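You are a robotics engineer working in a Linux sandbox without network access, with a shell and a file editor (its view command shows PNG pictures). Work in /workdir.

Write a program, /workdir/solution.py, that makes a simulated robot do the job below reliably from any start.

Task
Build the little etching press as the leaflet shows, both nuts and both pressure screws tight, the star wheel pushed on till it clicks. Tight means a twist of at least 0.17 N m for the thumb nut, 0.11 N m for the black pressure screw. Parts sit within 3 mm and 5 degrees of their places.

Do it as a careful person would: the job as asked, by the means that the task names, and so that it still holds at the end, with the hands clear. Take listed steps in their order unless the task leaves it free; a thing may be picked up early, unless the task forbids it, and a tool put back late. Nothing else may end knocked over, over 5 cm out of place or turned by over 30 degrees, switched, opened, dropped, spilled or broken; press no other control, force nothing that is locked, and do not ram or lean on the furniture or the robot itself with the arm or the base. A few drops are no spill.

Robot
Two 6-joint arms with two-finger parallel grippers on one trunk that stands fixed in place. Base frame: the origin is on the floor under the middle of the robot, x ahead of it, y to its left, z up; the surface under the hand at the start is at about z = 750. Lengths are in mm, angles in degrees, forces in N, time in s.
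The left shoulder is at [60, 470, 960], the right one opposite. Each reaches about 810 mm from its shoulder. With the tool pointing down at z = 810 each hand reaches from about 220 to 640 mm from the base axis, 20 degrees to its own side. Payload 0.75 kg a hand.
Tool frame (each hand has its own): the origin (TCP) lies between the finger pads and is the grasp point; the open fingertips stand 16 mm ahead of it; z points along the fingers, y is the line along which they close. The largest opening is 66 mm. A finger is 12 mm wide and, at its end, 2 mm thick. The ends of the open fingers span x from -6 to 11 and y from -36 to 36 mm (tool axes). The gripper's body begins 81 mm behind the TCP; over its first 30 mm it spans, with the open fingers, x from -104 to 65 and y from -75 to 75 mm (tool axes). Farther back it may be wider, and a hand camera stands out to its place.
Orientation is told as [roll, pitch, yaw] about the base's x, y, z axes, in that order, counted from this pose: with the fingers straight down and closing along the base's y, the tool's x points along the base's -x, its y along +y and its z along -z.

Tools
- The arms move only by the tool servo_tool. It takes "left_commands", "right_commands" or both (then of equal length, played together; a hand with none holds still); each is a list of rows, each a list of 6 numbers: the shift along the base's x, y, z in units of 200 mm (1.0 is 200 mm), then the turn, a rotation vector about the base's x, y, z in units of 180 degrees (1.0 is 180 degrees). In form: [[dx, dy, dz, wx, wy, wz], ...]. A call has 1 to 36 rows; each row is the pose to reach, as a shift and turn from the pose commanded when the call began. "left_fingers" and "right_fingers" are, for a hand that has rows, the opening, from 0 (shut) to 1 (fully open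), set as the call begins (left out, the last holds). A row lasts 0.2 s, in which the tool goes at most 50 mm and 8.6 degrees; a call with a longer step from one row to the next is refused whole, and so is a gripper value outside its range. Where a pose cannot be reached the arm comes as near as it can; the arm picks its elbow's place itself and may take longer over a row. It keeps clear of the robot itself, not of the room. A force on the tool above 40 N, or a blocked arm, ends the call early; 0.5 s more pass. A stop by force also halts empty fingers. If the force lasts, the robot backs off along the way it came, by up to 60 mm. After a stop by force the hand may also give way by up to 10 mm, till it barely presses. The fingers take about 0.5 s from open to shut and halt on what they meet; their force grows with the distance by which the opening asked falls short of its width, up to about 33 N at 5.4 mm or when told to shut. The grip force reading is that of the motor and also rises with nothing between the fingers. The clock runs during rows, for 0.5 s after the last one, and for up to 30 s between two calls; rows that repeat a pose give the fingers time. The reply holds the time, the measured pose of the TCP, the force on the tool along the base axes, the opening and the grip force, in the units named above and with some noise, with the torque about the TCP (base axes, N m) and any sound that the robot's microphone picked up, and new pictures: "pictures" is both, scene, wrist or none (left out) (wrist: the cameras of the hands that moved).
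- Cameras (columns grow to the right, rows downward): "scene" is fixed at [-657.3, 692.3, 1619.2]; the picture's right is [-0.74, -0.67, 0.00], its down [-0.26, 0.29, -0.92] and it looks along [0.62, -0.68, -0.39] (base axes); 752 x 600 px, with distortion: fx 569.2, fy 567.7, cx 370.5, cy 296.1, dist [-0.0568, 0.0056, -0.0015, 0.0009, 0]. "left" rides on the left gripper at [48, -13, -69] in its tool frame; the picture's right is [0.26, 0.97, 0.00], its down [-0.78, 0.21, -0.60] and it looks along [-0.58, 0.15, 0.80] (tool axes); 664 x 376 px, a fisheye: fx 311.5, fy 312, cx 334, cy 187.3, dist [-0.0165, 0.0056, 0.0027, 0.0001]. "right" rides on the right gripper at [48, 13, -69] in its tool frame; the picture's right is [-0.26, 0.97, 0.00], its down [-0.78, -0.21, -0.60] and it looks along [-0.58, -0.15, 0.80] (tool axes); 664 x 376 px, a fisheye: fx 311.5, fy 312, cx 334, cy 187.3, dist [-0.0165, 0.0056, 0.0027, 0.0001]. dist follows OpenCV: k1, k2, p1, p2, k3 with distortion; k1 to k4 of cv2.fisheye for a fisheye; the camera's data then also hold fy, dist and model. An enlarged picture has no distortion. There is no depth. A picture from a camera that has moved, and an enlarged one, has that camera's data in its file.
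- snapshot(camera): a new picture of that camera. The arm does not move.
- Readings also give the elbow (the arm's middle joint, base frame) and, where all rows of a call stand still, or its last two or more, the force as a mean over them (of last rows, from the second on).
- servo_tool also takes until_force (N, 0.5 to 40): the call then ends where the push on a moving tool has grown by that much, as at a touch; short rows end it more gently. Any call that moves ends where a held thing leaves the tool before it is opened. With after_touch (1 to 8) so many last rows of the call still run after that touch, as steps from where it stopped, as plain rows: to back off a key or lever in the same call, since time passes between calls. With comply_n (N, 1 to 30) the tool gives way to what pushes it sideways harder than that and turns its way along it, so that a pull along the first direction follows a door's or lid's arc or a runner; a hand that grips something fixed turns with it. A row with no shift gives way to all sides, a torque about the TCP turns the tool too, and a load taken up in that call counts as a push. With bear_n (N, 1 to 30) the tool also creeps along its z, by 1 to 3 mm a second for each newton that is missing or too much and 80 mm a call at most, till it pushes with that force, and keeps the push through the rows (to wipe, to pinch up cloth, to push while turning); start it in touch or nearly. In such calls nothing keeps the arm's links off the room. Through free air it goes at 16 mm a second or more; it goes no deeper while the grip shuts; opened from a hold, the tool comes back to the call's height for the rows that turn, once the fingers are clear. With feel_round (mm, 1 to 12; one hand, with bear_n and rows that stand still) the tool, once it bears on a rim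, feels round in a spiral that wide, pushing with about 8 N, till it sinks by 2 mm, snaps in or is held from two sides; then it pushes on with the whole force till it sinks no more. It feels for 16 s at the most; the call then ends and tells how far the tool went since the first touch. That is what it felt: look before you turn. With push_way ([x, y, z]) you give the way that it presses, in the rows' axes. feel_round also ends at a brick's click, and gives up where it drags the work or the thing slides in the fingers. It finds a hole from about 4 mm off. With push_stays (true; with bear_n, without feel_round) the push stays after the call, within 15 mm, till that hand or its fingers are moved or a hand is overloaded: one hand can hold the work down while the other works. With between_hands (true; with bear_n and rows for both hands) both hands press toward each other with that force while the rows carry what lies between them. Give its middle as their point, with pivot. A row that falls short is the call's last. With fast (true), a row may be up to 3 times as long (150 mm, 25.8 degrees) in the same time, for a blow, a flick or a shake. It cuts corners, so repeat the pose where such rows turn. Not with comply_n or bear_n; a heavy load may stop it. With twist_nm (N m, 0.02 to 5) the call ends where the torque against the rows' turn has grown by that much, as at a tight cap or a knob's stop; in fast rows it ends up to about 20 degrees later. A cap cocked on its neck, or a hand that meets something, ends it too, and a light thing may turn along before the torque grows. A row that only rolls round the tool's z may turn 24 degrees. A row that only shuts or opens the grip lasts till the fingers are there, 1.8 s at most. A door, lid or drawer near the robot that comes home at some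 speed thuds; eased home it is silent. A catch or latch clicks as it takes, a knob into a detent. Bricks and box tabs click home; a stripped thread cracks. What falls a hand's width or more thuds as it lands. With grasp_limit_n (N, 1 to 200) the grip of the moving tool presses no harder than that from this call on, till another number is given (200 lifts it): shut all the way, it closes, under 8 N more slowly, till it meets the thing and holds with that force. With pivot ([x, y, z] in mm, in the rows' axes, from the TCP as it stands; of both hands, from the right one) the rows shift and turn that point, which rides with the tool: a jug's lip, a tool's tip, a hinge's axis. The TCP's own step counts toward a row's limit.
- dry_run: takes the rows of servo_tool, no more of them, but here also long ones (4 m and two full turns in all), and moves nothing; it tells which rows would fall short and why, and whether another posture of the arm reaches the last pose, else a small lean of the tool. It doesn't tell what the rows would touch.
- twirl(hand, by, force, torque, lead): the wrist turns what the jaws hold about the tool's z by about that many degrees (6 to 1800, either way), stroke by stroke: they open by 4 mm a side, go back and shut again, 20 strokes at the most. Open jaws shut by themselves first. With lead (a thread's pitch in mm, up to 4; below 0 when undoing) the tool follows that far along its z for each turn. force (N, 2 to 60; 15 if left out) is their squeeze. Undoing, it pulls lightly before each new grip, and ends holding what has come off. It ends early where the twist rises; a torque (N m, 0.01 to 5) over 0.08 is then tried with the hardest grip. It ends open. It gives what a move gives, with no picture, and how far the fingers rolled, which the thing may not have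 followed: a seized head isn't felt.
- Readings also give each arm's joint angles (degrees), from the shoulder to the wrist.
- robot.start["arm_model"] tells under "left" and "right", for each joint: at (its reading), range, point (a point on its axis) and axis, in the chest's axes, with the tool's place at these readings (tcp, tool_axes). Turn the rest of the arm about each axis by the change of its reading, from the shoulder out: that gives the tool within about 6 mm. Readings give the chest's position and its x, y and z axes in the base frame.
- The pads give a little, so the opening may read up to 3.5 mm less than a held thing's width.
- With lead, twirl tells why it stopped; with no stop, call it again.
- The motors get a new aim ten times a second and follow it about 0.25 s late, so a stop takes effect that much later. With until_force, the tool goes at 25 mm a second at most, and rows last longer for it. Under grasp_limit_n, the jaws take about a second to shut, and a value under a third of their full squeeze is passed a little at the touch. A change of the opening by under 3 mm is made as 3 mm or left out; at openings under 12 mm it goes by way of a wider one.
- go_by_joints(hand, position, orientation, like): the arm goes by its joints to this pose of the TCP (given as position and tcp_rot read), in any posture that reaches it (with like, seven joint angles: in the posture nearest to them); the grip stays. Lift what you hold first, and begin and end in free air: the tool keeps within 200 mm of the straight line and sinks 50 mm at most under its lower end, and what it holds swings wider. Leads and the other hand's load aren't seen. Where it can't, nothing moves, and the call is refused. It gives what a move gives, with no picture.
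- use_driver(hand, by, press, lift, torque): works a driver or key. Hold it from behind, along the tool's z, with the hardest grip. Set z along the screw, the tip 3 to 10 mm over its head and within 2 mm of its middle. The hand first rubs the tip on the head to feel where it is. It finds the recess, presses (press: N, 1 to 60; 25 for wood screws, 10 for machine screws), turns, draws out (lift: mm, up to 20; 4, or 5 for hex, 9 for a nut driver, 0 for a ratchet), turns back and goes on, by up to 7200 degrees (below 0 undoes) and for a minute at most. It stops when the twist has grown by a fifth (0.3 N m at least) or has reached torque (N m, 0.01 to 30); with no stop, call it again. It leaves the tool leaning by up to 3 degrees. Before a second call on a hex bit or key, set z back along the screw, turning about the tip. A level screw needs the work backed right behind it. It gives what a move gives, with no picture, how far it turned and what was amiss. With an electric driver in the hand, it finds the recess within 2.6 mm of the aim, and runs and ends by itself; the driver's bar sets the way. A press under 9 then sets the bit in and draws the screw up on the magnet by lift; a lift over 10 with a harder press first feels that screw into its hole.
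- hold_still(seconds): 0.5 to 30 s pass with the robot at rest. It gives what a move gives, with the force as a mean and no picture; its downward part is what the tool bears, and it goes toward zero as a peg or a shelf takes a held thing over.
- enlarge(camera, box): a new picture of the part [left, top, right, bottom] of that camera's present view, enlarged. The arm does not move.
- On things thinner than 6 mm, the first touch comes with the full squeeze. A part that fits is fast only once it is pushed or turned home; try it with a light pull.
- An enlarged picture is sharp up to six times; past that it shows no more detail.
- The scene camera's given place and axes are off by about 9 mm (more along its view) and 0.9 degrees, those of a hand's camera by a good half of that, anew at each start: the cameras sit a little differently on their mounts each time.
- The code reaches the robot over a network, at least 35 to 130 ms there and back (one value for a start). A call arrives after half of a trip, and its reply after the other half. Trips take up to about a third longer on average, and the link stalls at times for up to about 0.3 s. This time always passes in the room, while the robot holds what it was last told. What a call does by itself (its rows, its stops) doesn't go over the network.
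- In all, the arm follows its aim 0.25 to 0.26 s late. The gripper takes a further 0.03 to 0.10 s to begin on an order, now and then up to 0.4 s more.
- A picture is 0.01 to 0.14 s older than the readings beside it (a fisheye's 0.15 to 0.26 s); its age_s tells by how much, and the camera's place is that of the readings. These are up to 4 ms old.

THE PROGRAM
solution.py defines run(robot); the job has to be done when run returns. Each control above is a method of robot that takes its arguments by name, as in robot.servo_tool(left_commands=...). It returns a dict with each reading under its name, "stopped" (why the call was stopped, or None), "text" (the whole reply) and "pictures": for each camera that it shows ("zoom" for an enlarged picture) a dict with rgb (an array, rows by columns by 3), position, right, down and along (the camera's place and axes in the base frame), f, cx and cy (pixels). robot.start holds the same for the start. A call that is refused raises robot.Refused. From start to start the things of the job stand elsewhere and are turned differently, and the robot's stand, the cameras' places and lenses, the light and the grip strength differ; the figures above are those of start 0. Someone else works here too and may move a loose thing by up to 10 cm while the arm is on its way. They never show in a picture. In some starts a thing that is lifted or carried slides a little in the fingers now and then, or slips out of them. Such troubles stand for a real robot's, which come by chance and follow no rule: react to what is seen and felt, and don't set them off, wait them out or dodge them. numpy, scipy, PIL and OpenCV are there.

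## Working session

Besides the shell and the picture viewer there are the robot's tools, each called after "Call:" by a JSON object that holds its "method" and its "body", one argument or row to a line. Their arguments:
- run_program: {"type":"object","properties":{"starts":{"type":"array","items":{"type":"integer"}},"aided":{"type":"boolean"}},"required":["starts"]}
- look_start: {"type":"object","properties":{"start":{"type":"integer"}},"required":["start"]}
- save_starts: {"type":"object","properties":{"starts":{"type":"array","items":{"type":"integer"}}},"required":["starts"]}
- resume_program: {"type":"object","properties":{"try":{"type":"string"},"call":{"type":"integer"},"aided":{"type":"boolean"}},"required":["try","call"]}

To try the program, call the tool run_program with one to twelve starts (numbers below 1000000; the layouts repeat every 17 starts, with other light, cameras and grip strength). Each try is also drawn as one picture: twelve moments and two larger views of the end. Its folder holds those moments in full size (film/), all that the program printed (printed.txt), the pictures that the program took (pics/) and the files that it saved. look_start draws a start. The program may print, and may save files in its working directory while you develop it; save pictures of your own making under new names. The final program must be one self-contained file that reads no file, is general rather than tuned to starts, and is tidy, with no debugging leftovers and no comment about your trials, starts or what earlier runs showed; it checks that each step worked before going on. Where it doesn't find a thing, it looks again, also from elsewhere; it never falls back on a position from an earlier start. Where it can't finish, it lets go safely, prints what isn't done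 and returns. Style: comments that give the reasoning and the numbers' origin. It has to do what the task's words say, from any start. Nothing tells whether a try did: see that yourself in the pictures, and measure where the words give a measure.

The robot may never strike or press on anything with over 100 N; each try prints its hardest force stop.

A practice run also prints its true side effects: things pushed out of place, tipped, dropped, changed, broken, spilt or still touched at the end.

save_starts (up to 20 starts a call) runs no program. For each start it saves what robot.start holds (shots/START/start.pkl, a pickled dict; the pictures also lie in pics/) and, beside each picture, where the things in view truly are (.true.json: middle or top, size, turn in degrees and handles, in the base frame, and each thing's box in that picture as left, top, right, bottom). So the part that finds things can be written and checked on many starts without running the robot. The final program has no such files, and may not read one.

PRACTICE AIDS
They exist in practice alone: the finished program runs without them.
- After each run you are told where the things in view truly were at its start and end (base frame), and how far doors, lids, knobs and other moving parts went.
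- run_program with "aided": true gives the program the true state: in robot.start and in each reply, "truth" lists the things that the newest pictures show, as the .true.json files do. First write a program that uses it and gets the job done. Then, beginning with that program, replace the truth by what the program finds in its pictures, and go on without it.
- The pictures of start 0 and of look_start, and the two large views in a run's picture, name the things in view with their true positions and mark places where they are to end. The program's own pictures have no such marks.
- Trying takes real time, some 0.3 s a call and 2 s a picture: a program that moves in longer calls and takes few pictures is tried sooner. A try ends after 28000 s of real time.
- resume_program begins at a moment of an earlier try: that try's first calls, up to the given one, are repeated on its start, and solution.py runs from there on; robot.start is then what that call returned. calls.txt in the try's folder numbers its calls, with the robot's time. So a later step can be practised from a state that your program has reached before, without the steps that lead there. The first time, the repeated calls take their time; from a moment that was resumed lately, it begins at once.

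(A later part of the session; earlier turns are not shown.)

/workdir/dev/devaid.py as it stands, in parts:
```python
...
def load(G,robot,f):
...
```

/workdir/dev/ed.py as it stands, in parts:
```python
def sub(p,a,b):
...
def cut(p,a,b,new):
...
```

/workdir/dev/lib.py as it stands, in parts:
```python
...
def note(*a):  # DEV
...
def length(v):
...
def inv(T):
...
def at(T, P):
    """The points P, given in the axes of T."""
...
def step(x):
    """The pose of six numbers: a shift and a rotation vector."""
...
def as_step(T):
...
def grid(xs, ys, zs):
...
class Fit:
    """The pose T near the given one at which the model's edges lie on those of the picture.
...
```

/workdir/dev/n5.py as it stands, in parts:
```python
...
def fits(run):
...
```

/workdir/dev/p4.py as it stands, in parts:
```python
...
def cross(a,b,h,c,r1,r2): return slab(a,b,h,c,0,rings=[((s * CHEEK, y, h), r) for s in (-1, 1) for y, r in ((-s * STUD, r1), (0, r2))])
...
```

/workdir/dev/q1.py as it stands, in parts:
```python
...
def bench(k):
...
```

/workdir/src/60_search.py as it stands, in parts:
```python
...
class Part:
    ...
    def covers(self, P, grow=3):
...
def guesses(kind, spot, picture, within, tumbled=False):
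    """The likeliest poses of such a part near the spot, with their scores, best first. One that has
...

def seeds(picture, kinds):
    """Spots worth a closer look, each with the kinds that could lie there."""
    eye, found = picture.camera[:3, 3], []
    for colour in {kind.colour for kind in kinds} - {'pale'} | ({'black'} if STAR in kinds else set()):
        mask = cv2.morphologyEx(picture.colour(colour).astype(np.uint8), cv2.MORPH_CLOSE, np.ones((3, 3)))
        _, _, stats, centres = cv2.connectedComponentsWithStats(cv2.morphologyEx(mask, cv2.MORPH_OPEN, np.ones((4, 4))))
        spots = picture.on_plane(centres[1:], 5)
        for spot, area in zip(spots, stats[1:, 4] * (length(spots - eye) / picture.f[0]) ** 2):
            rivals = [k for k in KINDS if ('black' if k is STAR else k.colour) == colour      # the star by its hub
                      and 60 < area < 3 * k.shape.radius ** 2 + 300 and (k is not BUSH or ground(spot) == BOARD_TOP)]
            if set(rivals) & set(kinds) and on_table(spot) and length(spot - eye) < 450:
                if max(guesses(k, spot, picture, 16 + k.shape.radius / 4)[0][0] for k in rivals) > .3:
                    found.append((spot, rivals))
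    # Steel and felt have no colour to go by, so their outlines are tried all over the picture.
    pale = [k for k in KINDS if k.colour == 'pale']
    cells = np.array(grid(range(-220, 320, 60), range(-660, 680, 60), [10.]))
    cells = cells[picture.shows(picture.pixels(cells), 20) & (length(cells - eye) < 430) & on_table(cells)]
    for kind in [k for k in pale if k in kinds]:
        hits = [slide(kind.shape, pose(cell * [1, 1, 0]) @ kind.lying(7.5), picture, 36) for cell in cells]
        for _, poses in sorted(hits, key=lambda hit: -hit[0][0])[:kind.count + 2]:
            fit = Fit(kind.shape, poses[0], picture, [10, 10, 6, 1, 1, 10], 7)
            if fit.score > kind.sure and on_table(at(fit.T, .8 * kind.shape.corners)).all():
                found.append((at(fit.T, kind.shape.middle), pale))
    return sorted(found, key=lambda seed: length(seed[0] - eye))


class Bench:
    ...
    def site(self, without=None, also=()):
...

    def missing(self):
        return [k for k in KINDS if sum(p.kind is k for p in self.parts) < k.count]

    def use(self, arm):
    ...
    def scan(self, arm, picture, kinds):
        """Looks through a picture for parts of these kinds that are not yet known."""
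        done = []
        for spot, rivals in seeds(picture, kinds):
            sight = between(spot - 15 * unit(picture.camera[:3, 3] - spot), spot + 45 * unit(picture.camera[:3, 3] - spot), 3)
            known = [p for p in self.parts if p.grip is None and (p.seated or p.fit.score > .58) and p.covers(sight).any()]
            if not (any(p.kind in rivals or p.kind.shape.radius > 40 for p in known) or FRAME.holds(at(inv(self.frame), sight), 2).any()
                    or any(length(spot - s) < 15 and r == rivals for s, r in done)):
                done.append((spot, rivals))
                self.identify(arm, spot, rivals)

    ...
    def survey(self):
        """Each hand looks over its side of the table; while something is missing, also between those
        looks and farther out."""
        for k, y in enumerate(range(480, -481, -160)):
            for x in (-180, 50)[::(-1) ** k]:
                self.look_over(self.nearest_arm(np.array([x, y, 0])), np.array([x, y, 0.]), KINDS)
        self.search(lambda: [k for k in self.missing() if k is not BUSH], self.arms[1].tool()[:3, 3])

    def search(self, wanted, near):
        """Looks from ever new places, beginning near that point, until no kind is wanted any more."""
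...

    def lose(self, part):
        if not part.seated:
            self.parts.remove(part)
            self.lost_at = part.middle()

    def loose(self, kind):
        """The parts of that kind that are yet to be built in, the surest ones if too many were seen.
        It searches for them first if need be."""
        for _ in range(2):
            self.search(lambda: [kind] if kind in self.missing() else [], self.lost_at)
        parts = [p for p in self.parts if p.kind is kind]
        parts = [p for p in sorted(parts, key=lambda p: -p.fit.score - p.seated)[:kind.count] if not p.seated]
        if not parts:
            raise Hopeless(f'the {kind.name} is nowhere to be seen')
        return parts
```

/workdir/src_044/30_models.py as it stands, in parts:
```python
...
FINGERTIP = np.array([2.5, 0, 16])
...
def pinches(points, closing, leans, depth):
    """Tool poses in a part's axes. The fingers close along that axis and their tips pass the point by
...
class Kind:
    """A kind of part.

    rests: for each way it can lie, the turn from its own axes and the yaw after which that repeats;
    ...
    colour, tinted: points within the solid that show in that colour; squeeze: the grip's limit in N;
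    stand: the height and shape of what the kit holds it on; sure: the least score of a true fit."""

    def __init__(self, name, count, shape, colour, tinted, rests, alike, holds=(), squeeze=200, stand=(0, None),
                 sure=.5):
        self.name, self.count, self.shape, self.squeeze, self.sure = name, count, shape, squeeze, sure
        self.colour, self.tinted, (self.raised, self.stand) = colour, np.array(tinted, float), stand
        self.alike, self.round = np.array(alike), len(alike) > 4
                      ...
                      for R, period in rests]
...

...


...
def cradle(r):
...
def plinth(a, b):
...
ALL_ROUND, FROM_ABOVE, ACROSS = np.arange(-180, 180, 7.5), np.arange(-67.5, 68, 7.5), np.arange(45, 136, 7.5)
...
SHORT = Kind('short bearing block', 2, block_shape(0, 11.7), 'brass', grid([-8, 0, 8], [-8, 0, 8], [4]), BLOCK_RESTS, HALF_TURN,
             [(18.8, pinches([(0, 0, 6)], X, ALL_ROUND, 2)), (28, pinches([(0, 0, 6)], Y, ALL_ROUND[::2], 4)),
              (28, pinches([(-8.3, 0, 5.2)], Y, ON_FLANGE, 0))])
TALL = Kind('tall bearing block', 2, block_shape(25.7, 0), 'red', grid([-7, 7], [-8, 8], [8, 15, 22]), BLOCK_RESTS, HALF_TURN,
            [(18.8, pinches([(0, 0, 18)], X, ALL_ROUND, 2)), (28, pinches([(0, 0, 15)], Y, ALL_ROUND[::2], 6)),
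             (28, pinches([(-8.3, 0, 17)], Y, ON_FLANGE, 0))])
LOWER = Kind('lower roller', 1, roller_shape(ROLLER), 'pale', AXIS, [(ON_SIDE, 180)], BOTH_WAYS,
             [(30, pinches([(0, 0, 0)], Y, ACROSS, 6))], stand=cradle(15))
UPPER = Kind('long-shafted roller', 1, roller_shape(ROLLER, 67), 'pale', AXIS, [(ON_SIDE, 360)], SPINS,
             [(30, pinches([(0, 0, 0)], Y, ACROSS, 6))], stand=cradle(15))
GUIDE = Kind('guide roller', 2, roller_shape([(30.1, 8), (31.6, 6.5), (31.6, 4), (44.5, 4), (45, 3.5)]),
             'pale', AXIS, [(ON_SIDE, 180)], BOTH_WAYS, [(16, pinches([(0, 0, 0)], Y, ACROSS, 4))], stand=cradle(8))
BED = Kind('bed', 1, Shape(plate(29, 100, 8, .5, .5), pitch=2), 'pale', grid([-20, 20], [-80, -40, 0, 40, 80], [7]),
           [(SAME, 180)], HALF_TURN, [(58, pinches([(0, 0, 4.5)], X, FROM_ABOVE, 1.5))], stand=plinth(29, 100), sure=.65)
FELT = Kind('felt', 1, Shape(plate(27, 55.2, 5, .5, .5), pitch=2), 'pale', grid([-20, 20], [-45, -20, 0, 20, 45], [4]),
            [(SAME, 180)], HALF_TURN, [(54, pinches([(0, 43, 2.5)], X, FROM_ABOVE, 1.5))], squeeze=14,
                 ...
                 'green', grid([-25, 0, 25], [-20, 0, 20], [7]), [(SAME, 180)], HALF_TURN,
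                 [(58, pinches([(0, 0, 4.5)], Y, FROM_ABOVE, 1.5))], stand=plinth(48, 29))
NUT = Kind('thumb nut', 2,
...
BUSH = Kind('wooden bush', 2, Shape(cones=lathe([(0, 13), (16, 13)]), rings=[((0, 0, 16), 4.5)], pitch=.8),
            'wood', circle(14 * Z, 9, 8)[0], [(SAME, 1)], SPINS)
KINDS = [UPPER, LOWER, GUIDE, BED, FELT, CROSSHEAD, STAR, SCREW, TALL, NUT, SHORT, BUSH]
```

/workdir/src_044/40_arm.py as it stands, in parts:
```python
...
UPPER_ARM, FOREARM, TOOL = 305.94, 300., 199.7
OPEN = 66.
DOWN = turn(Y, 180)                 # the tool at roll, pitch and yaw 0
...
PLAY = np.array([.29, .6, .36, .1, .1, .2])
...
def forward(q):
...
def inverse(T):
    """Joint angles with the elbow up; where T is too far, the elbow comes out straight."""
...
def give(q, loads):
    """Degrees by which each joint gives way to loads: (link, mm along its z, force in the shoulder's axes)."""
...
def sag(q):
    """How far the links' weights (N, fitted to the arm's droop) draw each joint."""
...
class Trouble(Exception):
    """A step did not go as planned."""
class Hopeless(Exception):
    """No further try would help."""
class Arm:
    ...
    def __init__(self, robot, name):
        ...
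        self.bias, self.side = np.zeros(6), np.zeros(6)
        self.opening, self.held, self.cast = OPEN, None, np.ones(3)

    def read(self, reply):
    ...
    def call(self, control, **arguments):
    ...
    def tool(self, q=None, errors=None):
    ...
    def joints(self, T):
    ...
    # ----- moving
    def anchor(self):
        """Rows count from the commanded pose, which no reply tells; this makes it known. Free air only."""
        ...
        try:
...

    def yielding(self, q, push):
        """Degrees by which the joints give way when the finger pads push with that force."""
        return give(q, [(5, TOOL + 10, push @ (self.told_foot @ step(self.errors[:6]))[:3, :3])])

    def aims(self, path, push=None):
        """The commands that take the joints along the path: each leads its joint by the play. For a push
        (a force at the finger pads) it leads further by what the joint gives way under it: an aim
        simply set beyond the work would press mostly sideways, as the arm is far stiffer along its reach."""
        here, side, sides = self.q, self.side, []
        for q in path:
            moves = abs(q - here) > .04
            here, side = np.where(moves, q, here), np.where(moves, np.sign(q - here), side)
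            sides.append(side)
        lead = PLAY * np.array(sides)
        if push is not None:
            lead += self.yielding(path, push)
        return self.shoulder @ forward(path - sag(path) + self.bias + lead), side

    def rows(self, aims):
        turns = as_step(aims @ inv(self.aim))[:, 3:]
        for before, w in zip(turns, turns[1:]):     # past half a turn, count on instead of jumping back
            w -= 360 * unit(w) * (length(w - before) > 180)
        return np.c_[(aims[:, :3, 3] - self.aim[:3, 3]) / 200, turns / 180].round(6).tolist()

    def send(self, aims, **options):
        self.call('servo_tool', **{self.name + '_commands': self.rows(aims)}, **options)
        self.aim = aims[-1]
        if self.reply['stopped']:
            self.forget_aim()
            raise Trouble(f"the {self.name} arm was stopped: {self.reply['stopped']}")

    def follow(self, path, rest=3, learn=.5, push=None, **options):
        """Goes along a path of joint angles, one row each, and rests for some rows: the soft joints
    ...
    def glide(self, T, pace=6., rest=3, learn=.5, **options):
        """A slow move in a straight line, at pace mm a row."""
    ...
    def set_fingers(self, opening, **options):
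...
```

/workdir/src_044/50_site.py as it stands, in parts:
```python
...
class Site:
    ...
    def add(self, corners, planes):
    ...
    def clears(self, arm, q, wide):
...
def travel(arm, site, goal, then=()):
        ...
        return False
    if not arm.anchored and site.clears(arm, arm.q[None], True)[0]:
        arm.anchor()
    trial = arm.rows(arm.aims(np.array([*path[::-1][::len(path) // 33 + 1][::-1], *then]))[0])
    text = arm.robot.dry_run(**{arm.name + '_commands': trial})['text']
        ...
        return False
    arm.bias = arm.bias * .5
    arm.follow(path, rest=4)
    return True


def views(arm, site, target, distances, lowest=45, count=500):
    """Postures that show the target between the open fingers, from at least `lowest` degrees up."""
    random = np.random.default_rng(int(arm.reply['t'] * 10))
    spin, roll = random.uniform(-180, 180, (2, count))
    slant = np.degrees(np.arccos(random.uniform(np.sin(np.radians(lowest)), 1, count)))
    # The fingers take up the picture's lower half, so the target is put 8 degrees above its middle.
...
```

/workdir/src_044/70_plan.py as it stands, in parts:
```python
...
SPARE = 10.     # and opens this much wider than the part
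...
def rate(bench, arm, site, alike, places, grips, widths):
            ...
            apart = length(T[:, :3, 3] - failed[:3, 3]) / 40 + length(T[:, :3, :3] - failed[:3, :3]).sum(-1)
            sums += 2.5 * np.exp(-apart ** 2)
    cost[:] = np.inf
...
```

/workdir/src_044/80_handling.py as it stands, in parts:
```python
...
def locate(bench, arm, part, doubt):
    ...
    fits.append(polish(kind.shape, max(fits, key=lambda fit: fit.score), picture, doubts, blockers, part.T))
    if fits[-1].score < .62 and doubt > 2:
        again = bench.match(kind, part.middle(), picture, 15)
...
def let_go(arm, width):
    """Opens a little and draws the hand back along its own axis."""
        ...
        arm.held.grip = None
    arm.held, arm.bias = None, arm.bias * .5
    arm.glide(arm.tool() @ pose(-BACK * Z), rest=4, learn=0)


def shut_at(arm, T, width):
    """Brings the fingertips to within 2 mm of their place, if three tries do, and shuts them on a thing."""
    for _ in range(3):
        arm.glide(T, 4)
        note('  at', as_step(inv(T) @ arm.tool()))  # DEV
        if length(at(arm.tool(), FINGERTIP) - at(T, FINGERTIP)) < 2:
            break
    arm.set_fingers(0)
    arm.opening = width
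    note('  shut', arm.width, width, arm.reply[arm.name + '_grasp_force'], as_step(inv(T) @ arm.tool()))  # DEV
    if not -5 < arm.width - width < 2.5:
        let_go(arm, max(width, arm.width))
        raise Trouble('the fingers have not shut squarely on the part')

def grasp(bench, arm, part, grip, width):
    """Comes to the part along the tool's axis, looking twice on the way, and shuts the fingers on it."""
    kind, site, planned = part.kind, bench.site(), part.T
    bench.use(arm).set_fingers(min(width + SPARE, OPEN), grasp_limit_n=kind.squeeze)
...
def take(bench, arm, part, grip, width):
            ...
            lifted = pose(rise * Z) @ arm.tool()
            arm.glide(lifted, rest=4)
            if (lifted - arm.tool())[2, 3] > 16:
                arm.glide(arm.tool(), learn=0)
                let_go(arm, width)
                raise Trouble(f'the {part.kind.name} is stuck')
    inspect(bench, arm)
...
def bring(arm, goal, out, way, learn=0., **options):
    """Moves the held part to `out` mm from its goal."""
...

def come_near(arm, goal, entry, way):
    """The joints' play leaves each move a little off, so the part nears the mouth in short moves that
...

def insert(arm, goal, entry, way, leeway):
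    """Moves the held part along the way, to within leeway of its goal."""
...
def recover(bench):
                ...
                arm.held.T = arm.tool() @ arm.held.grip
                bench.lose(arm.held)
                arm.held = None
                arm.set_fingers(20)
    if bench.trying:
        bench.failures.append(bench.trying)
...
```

```bash
cd /workdir/dev; cat > /tmp/e.py <<'E'
from ed import *
sub('60_search.py','def seeds(picture, kinds):','def seeds(picture, kinds, tumbled):')
sub('60_search.py',"if max(guesses(k, spot, picture, 16 + k.shape.radius / 4)[0][0] for k in rivals) > .3:","if any(k in tumbled or guesses(k, spot, picture, 16 + k.shape.radius / 4)[0][0] > .3 for k in rivals):")
sub('60_search.py',"""            fit = Fit(kind.shape, poses[0], picture, [10, 10, 6, 1, 1, 10], 7)
            if fit.score > kind.sure and""","""            tilt = 10 if kind in tumbled else 1
            fit = Fit(kind.shape, poses[0], picture, [10, 10, 6, tilt, tilt, 10], 7)
            if fit.score > kind.sure - .1 * (kind in tumbled) and""")
sub('60_search.py',"for spot, rivals in seeds(picture, kinds):","for spot, rivals in seeds(picture, kinds, self.tumbled):")
sub('60_search.py',"""            known = [p for p in self.parts if p.grip is None and (p.seated or p.fit.score > .58) and p.covers(sight).any()]
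""","""            known = [p for p in self.parts if p.grip is None and p.covers(sight).any()
                     and (p.seated or p.fit.score > .58 and len(self.of(p.kind)) <= p.kind.count)]
""")
sub('60_search.py',"""    def missing(self):
        return [k for k in KINDS if sum(p.kind is k for p in self.parts) < k.count]
""","""    def of(self, kind):
        \"\"\"The known parts of that kind, the surest first.\"\"\"
        return sorted((p for p in self.parts if p.kind is kind), key=lambda p: -p.fit.score - p.seated)

    def missing(self):
        return [k for k in KINDS if len(self.of(k)) < k.count]
""")
sub('60_search.py',"""        self.search(lambda: [k for k in self.missing() if k is not BUSH], self.arms[1].tool()[:3, 3])
""","""        self.search(lambda: [k for k in self.missing() if k is not BUSH], self.arms[1].tool()[:3, 3])
        self.parts = [p for k in KINDS for n, p in enumerate(self.of(k)) if n < k.count or p.fit.score > k.sure + .1]
""")
cut('60_search.py','    def lose(','','''    def lose(self, part):
        if not part.seated and part in self.parts:
            self.parts.remove(part)
            self.lost_at = part.middle()

    def loose(self, kind):
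        """The parts of that kind that are yet to be built in, the surest ones if too many were seen.
        It searches for them first if need be."""
        for _ in range(3):
            self.search(lambda: [kind] if kind in self.missing() else [], self.lost_at)
            if kind in self.missing():
                self.tumbled.add(kind)
        parts = [p for p in self.of(kind)[:kind.count] if not p.seated]
        if not parts:
            raise Hopeless(f'the {kind.name} is nowhere to be seen')
        return parts
''')
# ---- B: load
sub('30_models.py',"""    stand: the height and shape of what the kit holds it on; sure: the least score of a true fit.\"\"\"
""","""    stand: the height and shape of what the kit holds it on; sure: the least score of a true fit;
    weight: in N, from its volume in steel, where that matters to the soft joints.\"\"\"
""")
sub('30_models.py',"""                 sure=.5):
        self.name, self.count, self.shape, self.squeeze, self.sure = name, count, shape, squeeze, sure
""","""                 sure=.5, weight=0.):
        self.name, self.count, self.shape = name, count, shape
        self.squeeze, self.sure, self.weight = squeeze, sure, weight
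""")
sub('30_models.py',"""BOTH_WAYS,
             [(30, pinches([(0, 0, 0)], Y, ACROSS, 6))], stand=cradle(15))""","""BOTH_WAYS,
             [(30, pinches([(0, 0, 0)], Y, ACROSS, 6))], stand=cradle(15), weight=3.6)""")
sub('30_models.py',"""SPINS,
             [(30, pinches([(0, 0, 0)], Y, ACROSS, 6))], stand=cradle(15))""","""SPINS,
             [(30, pinches([(0, 0, 0)], Y, ACROSS, 6))], stand=cradle(15), weight=3.8)""")
sub('30_models.py',"""BOTH_WAYS, [(16, pinches([(0, 0, 0)], Y, ACROSS, 4))], stand=cradle(8))""","""BOTH_WAYS, [(16, pinches([(0, 0, 0)], Y, ACROSS, 4))], stand=cradle(8),
             weight=.7)""")
sub('30_models.py',"""FROM_ABOVE, 1.5))], stand=plinth(29, 100), sure=.65)""","""FROM_ABOVE, 1.5))], stand=plinth(29, 100),
           sure=.65, weight=3.)""")
sub('30_models.py',"""[(58, pinches([(0, 0, 4.5)], Y, FROM_ABOVE, 1.5))], stand=plinth(48, 29))""","""[(58, pinches([(0, 0, 4.5)], Y, FROM_ABOVE, 1.5)), (58, pinches(grid([-20, 20], [0], [4.5]), Y, FROM_ABOVE, 1))],
                 stand=plinth(48, 29), weight=1.2)""")
sub('40_arm.py',"""        self.opening, self.held, self.cast = OPEN, None, np.ones(3)
""","""        self.opening, self.held, self.load, self.cast = OPEN, None, 0., np.ones(3)
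""")
cut('40_arm.py','    def anchor(self):','    def aims(','''    def yielding(self, q, push):
        """Degrees by which the joints give way when the finger pads push with that force."""
        return give(q, [(5, TOOL + 10, push @ (self.told_foot @ step(self.errors[:6]))[:3, :3])])

    def holding_up(self, q):
        """The joints' aims that hold them at q, against their own weight and the load."""
        return q - sag(q) + self.yielding(q, self.load * Z)

    def anchor(self):
        """Rows count from the commanded pose, which no reply tells; this makes it known. Free air only."""
        T = self.shoulder @ forward(self.holding_up(self.q))
        rot = Rotation.from_matrix((T @ DOWN)[:3, :3]).as_euler('xyz', degrees=True)
        try:
            self.call('go_by_joints', hand=self.name, position=T[:3, 3].tolist(), orientation=rot.tolist())
        except Trouble:
            return
        self.aim, self.anchored = T, True
        self.bias, self.side = np.zeros(6), np.zeros(6)

    def forget_aim(self):
        """At a stop the commanded pose becomes the measured one, and the arm then sags under it."""
        self.aim, self.anchored = self.shoulder @ forward(self.holding_up(self.q)), False
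        self.bias, self.side = np.zeros(6), np.zeros(6)

    def adrift(self):
        """Whether the commanded pose is in doubt. The controller may also shift it without a word, as
        after a grip under load; the joints then rest farther from their aims than their play explains."""
        apart = abs(inverse(inv(self.shoulder) @ self.aim) - self.holding_up(self.q))
        return not self.anchored or (apart > PLAY + .8).any()

''')
sub('40_arm.py',"forward(path - sag(path) + self.bias + lead), side","forward(self.holding_up(path) + self.bias + lead), side")
sub('50_site.py',"""    if not arm.anchored and site.clears(arm, arm.q[None], True)[0]:
        arm.anchor()
    trial""","""    trial""")
sub('50_site.py',"""    arm.bias = arm.bias * .5
    arm.follow(path, rest=4)
""","""    arm.bias = arm.bias * .5
    if arm.adrift():
        note('adrift', arm.anchored, inverse(inv(arm.shoulder) @ arm.aim) - arm.holding_up(arm.q))  # DEV
        n = site.clears(arm, np.vstack([arm.q, path[:-1]]), True).argmax()      # the first row in free air
        if n:
            arm.follow(path[:n], learn=0)
        arm.anchor()
        path = path[n:]
    arm.follow(path, rest=4)
""")
sub('80_handling.py',"""    arm.held, arm.bias = None, arm.bias * .5
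""","""    arm.held, arm.load, arm.bias = None, 0., arm.bias * .5
""")
sub('80_handling.py',"""    grasp(bench, arm, part, grip, width)
    for rise""","""    grasp(bench, arm, part, grip, width)
    arm.load = part.kind.weight
    for rise""")
sub('80_handling.py',"""            arm.glide(lifted, rest=4)
            if (lifted - arm.tool())[2, 3] > 16:
                arm.glide""","""            arm.glide(lifted, rest=4)
            note('  lifted', rise, (lifted - arm.tool())[:3, 3])  # DEV
            if (lifted - arm.tool())[2, 3] > 17:
                arm.load = 0.
                arm.glide""")
sub('80_handling.py',"""                bench.lose(arm.held)
                arm.held = None
""","""                bench.lose(arm.held)
                bench.tumbled.add(arm.held.kind)
                arm.held, arm.load = None, 0.
""")
cut('80_handling.py','def shut_at(','    arm.set_fingers(0)','''def shut_at(arm, T, width):
    """Brings the fingertips to within 2 mm of their place, if a few tries do, and shuts them on a thing."""
    for tries in range(6):
        arm.glide(T, 4, learn=.4 if tries < 2 else .2)
        miss = length(at(arm.tool(), FINGERTIP) - at(T, FINGERTIP))
        note('  at', as_step(inv(T) @ arm.tool()))  # DEV
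        if miss < 2 + .3 * tries:
            break
    if miss > 4.5:
        let_go(arm, arm.opening - SPARE)
        raise Trouble('the fingers do not get to their place')
''')
cut('80_handling.py','def come_near(','def insert(','''def astray(arm, goal, way):
    """By how many mm and degrees the held part is off the line to its goal."""
    T, middle = arm.tool() @ arm.held.grip, arm.held.kind.shape.middle
    return length(np.cross(at(T, middle) - at(goal, middle), way)), length(as_step(inv(goal) @ T)[3:])


def come_near(arm, goal, entry, way):
    """The joints' play leaves each move a little off, so the part nears the mouth in short moves that
    take out what the last one missed."""
    for n, out in enumerate((9, 6, 3.5, 3.5, 3.5, 3.5, 3.5)):
        bring(arm, goal, entry + out, way, .5 if n < 3 else .3)
        if n > 1 and np.less(astray(arm, goal, way), (1.3 + .15 * n, 1.2)).all():
            return
    if not np.less(astray(arm, goal, way), (3, 2)).all():
        raise Trouble(f'the {arm.held.kind.name} cannot be lined up')


def settle(arm, goal):
    """For a part that nothing guides: each move misses by a millimetre or two, so it moves till one does not."""
    for within in np.linspace(.7, 1.4, 14):
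        miss = as_step(inv(goal) @ arm.tool() @ arm.held.grip)
        if length(miss[:2]) < within and abs(miss[5]) < within + .2:
            break
        bring(arm, goal, 0, Z, .25)


''')
sub('70_plan.py',"sums += 2.5 * np.exp(-apart ** 2)","sums += 4 * np.exp(-apart ** 2)")
sub('80_handling.py',"    if fits[-1].score < .62 and doubt > 2:","    if fits[-1].score < (.72 if kind in (SHORT, TALL) else .62) and doubt > 2 and not part.seated:")
E
PYTHONPATH=. python /tmp/e.py; python build.py lib; python lint.py; grep -n "locate" ../runs/044_start52/notes.txt | head -30 | cut -c1-230
```

```text
108:75|   locate short bearing block [0.5, 0.81, 0.81, 0.81] 0.74 591 moved [-0.87 -1.8   0.7  -0.5  -0.01  0.06] at [-184.82  145.32    1.43] TRUE [-185  145    1] yaw -117.0 tilt 0
111:75|   locate short bearing block [0.85, 0.85, 0.85, 0.85] 0.8 576 moved [-0.22  0.09  0.05  0.04  0.01  0.02] at [-184.66  145.14    1.48] TRUE [-185  145    1] yaw -117.0 tilt 0
136:76|   locate short bearing block [0.8, 0.8, 0.8, 0.8] 0.73 291 moved [-0.61 -0.23  0.71  0.04  3.35 -0.28] at [38.69 -1.07 18.55] TRUE [39 -1 17] yaw 90.0 tilt 0
142:77|   locate short bearing block [0.62, 0.83, 0.83, 0.83] 0.8 478 moved [ 0.82  0.87  0.72  0.15 -0.15 -0.14] at [ -6.67 413.95   0.64] TRUE [ -6 414   1] yaw -176.0 tilt 0
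145:78|   locate short bearing block [0.84, 0.84, 0.84, 0.84] 0.79 511 moved [-0.11  0.25  0.17  0.07  0.07  0.02] at [ -6.9  413.83   0.81] TRUE [ -6 414   1] yaw -176.0 tilt 0
168:79|   locate short bearing block [0.83, 0.83, 0.83, 0.83] 0.74 436 moved [ 0.9   0.08 -0.88 -0.59 -2.12  0.06] at [-39.7   -1.04  16.97] TRUE [-39  -1  17] yaw -90.0 tilt 0
174:80|   locate lower roller [0.71, 0.71, 0.71, 0.71] 0.57 316 moved [ 0.63 -0.3  -0.14  0.22  0.08  0.  ] at [-70.6  200.18  16.51] TRUE [-70 200  17] yaw -90.0 tilt 90
177:80|   locate lower roller [0.74, 0.74, 0.74, 0.74] 0.52 261 moved [ 0.02 -0.48 -0.15  0.09  0.2   0.  ] at [-70.75 199.7   16.48] TRUE [-70 200  17] yaw -90.0 tilt 90
199:81|   locate lower roller [0.81, 0.81, 0.81, 0.81] 0.71 216 moved [ 0.4   0.08 -0.02  0.25 -0.48 -0.  ] at [ 0.34 -0.16 27.69] TRUE [ 0  0 27] yaw 90.0 tilt 90
206:82|   locate guide roller [0.82, 0.82, 0.82, 0.82] 0.79 218 moved [ 0.17 -0.13  0.26  0.52  0.79 -0.01] at [-75.34 354.85   9.5 ] TRUE [-75 355  10] yaw -90.0 tilt 90
209:82|   locate guide roller [0.8, 0.8, 0.8, 0.8] 0.72 187 moved [ 0.2  -0.07 -0.46 -0.12  0.13 -0.  ] at [-75.8  354.79   9.3 ] TRUE [-75 355  10] yaw -90.0 tilt 90
226:83|   locate guide roller [0.32, 0.32, 0.79, 0.79] 0.61 189 moved [-0.18 -3.13  1.11 -0.06  0.14 -0.  ] at [-130.53 -143.13    3.98] TRUE [-130 -144    4] yaw -120.0 tilt 90
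230:84|   locate guide roller [0.8, 0.8, 0.8, 0.8] 0.66 210 moved [ 0.29 -0.22  0.79  0.09 -0.58 -0.  ] at [-130.   -143.78    3.76] TRUE [-130 -144    4] yaw -120.0 tilt 90
233:84|   locate guide roller [0.81, 0.81, 0.81, 0.81] 0.61 210 moved [-0.01  0.07  0.06 -0.12  0.52 -0.  ] at [-129.91 -143.74    3.75] TRUE [-130 -144    4] yaw -120.0 tilt 90
254:85|   locate guide roller [0.85, 0.84, 0.84, 0.85] 0.73 182 moved [ 0.11  0.38  0.32 -0.01  0.18 -0.  ] at [ -0.2  -72.47  34.71] TRUE [  0 -73  34] yaw 90.0 tilt 90
260:86|   locate guide roller [0.25, 0.31, 0.32, 0.32, 0.77] 0.7 210 moved [-5.64  5.43  2.59 -0.91 -1.05 -0.01] at [-75.64 290.02   9.21] TRUE [-75 290  10] yaw -90.0 tilt 90
263:86|   locate guide roller [0.83, 0.83, 0.83, 0.83] 0.69 175 moved [-0.22  0.15  0.16 -0.    0.35  0.  ] at [-75.48 290.17   9.43] TRUE [-75 290  10] yaw -90.0 tilt 90
284:87|   locate guide roller [0.86, 0.86, 0.86, 0.86] 0.79 179 moved [-0.01 -0.06 -0.56 -0.03  0.95  0.  ] at [-1.08 71.53 35.03] TRUE [ 0 72 34] yaw -90.0 tilt 90
290:87|   locate bed [0.92, 0.92, 0.92, 0.92] 0.9 496 moved [-0.26  2.17  0.63 -0.34  1.12  0.07] at [ 54.45 281.02   7.47] TRUE [ 55 280   8] yaw -90.0 tilt 0
293:87|   locate bed [0.89, 0.89, 0.89, 0.89] 0.84 520 moved [-0.03  0.51 -0.21  0.24 -0.06  0.01] at [ 54.41 281.5    7.26] TRUE [ 55 280   8] yaw -90.0 tilt 0
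318:88|   locate bed [0.88, 0.88, 0.88, 0.88] 0.81 505 moved [-0.37 -0.54 -0.5  -0.96  0.12 -0.21] at [-0.51 44.95 45.9 ] TRUE [ 0 43 46] yaw -90.0 tilt 0
323:88|   locate bed [0.88, 0.88, 0.88, 0.88] 0.81 505 moved [-0.   -0.08  0.01 -0.01  0.02  0.02] at [-0.51 44.93 45.91] TRUE [ 0 43 46] yaw -90.0 tilt 0
326:89|   locate bed [0.9, 0.9, 0.9, 0.9] 0.88 250 moved [-0.6  -1.27 -0.28 -0.01 -0.81 -0.3 ] at [-1.17 43.66 45.65] TRUE [ 0 43 46] yaw -90.0 tilt 0
329:89|   locate bed [0.81, 0.81, 0.81, 0.81] 0.7 268 moved [-0.36  0.12  0.12  0.14  0.14 -0.07] at [-1.52 43.77 45.76] TRUE [ 0 43 46] yaw -90.0 tilt 0
347:89|   locate bed [0.89, 0.89, 0.89, 0.89] 0.81 262 moved [-0.31 -0.97  2.31 -1.86  0.39 -0.16] at [-1.58 -1.77 47.65] TRUE [-2 -2 46] yaw -91.0 tilt 0
350:90|   locate bed [0.9, 0.9, 0.9, 0.9] 0.84 247 moved [ 0.31 -0.22  1.11 -1.06  0.49  0.06] at [-1.23 -1.88 48.76] TRUE [-2 -2 46] yaw -91.0 tilt 0
353:90|   locate bed [0.89, 0.89, 0.89, 0.89] 0.81 274 moved [ 0.08  0.33 -0.54  0.35  0.19  0.29] at [-1.14 -1.6  48.21] TRUE [-2 -2 46] yaw -91.0 tilt 0
368:90|   locate bed [0.9, 0.9, 0.9, 0.9] 0.83 262 moved [-0.37 -0.71  0.6  -2.43  0.73 -0.36] at [-1.   -0.92 48.14] TRUE [-1 -1 46] yaw -91.0 tilt 0
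371:90|   locate bed [0.91, 0.91, 0.91, 0.91] 0.85 253 moved [ 0.05 -0.1   0.7  -0.78  0.52 -0.02] at [-0.91 -0.94 48.84] TRUE [-1 -1 46] yaw -91.0 tilt 0
374:91|   locate bed [0.9, 0.9, 0.9, 0.9] 0.83 273 moved [ 0.33  0.11 -0.42  0.33 -0.1   0.22] at [-0.6  -0.88 48.41] TRUE [-1 -1 46] yaw -91.0 tilt 0
```

```bash
cd /workdir/runs/044_start51; ls | grep -v '^k[0-9]' | head -40; ls pics | sed -n '200,206p'; grep -n "  bed\|  felt\|END\|SAVED" notes.txt | cut -c1-150; cat ../../dev/truth.py | head -30
```

```text
calls.txt
film
film.png
fits.pkl
notes.txt
pics
printed.txt
s0.pkl
s1.pkl
s10.pkl
s11.pkl
s12.pkl
s13.pkl
s14.pkl
s15.pkl
s16.pkl
s17.pkl
s2.pkl
s3.pkl
s4.pkl
s5.pkl
s6.pkl
s7.pkl
s8.pkl
s9.pkl
solution.py
1256_zoom.png
1261_zoom.json
1261_zoom.png
1264_zoom.json
1264_zoom.png
1265_right.json
1265_right.png
113:73| SAVED 0 182 [('guide roller', [-75, 353, 9], 0.81), ('guide roller', [-78, 283, 4], 0.75), ('lower roller', [-70, 199, 18], 0.75), ('bed', [54
173:83| SAVED far short block 1 239 t 285.9 333.5 MB 234
229:89| SAVED near short block 2 295 t 383.4 432.7 MB 234
323:98| SAVED lower roller 3 391 t 514.4 588.6 MB 234
379:102| SAVED right guide roller 4 444 t 635.1 670.6 MB 234
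409:104| SAVED left guide roller 5 472 t 713.4 675.9 MB 234
489:110|   bed 53.74 0.7
513:111|   bed 1.6 0.35
528:112|   bed 1.02 0.54
529:112| SAVED bed 6 587 t 758.6 885.5 MB 234
567:114|   bed 1.21 0.82
570:114|   felt 0.26 0.9
571:114| SAVED felt 7 620 t 758.6 930.7 MB 234
602:116| SAVED long-shafted roller 8 646 t 758.6 966.9 MB 234
634:122| SAVED far tall block 9 672 t 758.6 1008.2 MB 234
677:141|     felt round 8.97
679:141|     felt round 9.03
736:151| SAVED near tall block 10 771 t 1146.0 1204.2 MB 234
767:153| SAVED crosshead 11 798 t 1146.0 1243.1 MB 234
945:162| SAVED far thumb nut 12 989 t 1146.0 1600.7 MB 234
1102:169| SAVED near thumb nut 13 1155 t 1146.0 1920.7 MB 234
1107:170|   bed 1.65 0.36
1129:172|   bed 1.28 1.92
1130:172| SAVED look at the bed 14 1181 t 1146.0 1956.4 MB 234
1322:188| SAVED far pressure screw 15 1383 t 1146.0 2307.9 MB 234
1359:197|     felt round 5.69
1361:197|     felt round 2.2
1492:210| SAVED near pressure screw 16 1568 t 1146.0 2690.8 MB 234
1541:213| SAVED star wheel 17 1614 t 1146.0 2773.7 MB 234
1546:214|   bed 1.84 0.69
1549:215|   END (np.float64(1.8423610473723049), np.float64(0.6857481302269733)) (np.float64(3.0591155239170043), np.float64(2.579580428478261))
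import json,glob,numpy as np
FR={0:(555,-100),1:(555,50),2:(455,100),3:(455,-100),6:(455,-100),4:(505,-150),5:(555,0),16:(555,0),7:(455,0),8:(455,100),12:(455,100),13:(455,100),15:(455,100),9:(505,150),10:(505,150),11:(455,150),14:(455,50)}
def things(k):
    L={}
    for f in glob.glob(f'/workdir/shots/{k%17}/pics/*.true.json'):
        for t in json.load(open(f))['things']:
            t['w']=np.array(t['centre'])-[*FR[k%17],765];L[(t['name'],tuple(t['centre']))]=t
    return list(L.values())
if __name__=='__main__':
  for k in range(17):
    print(k,FR[k],' '.join('%s(%d,%d,%d%s)'%(t['name'].split()[0][:2]+t['name'].split()[-1][0],*t['w'],'/%d'%t['tilt'] if t['tilt'] and 'screw' not in t['name'] else '') for t in things(k) if any(w in t['name'] for w in('block','nut','screw','star'))))
```

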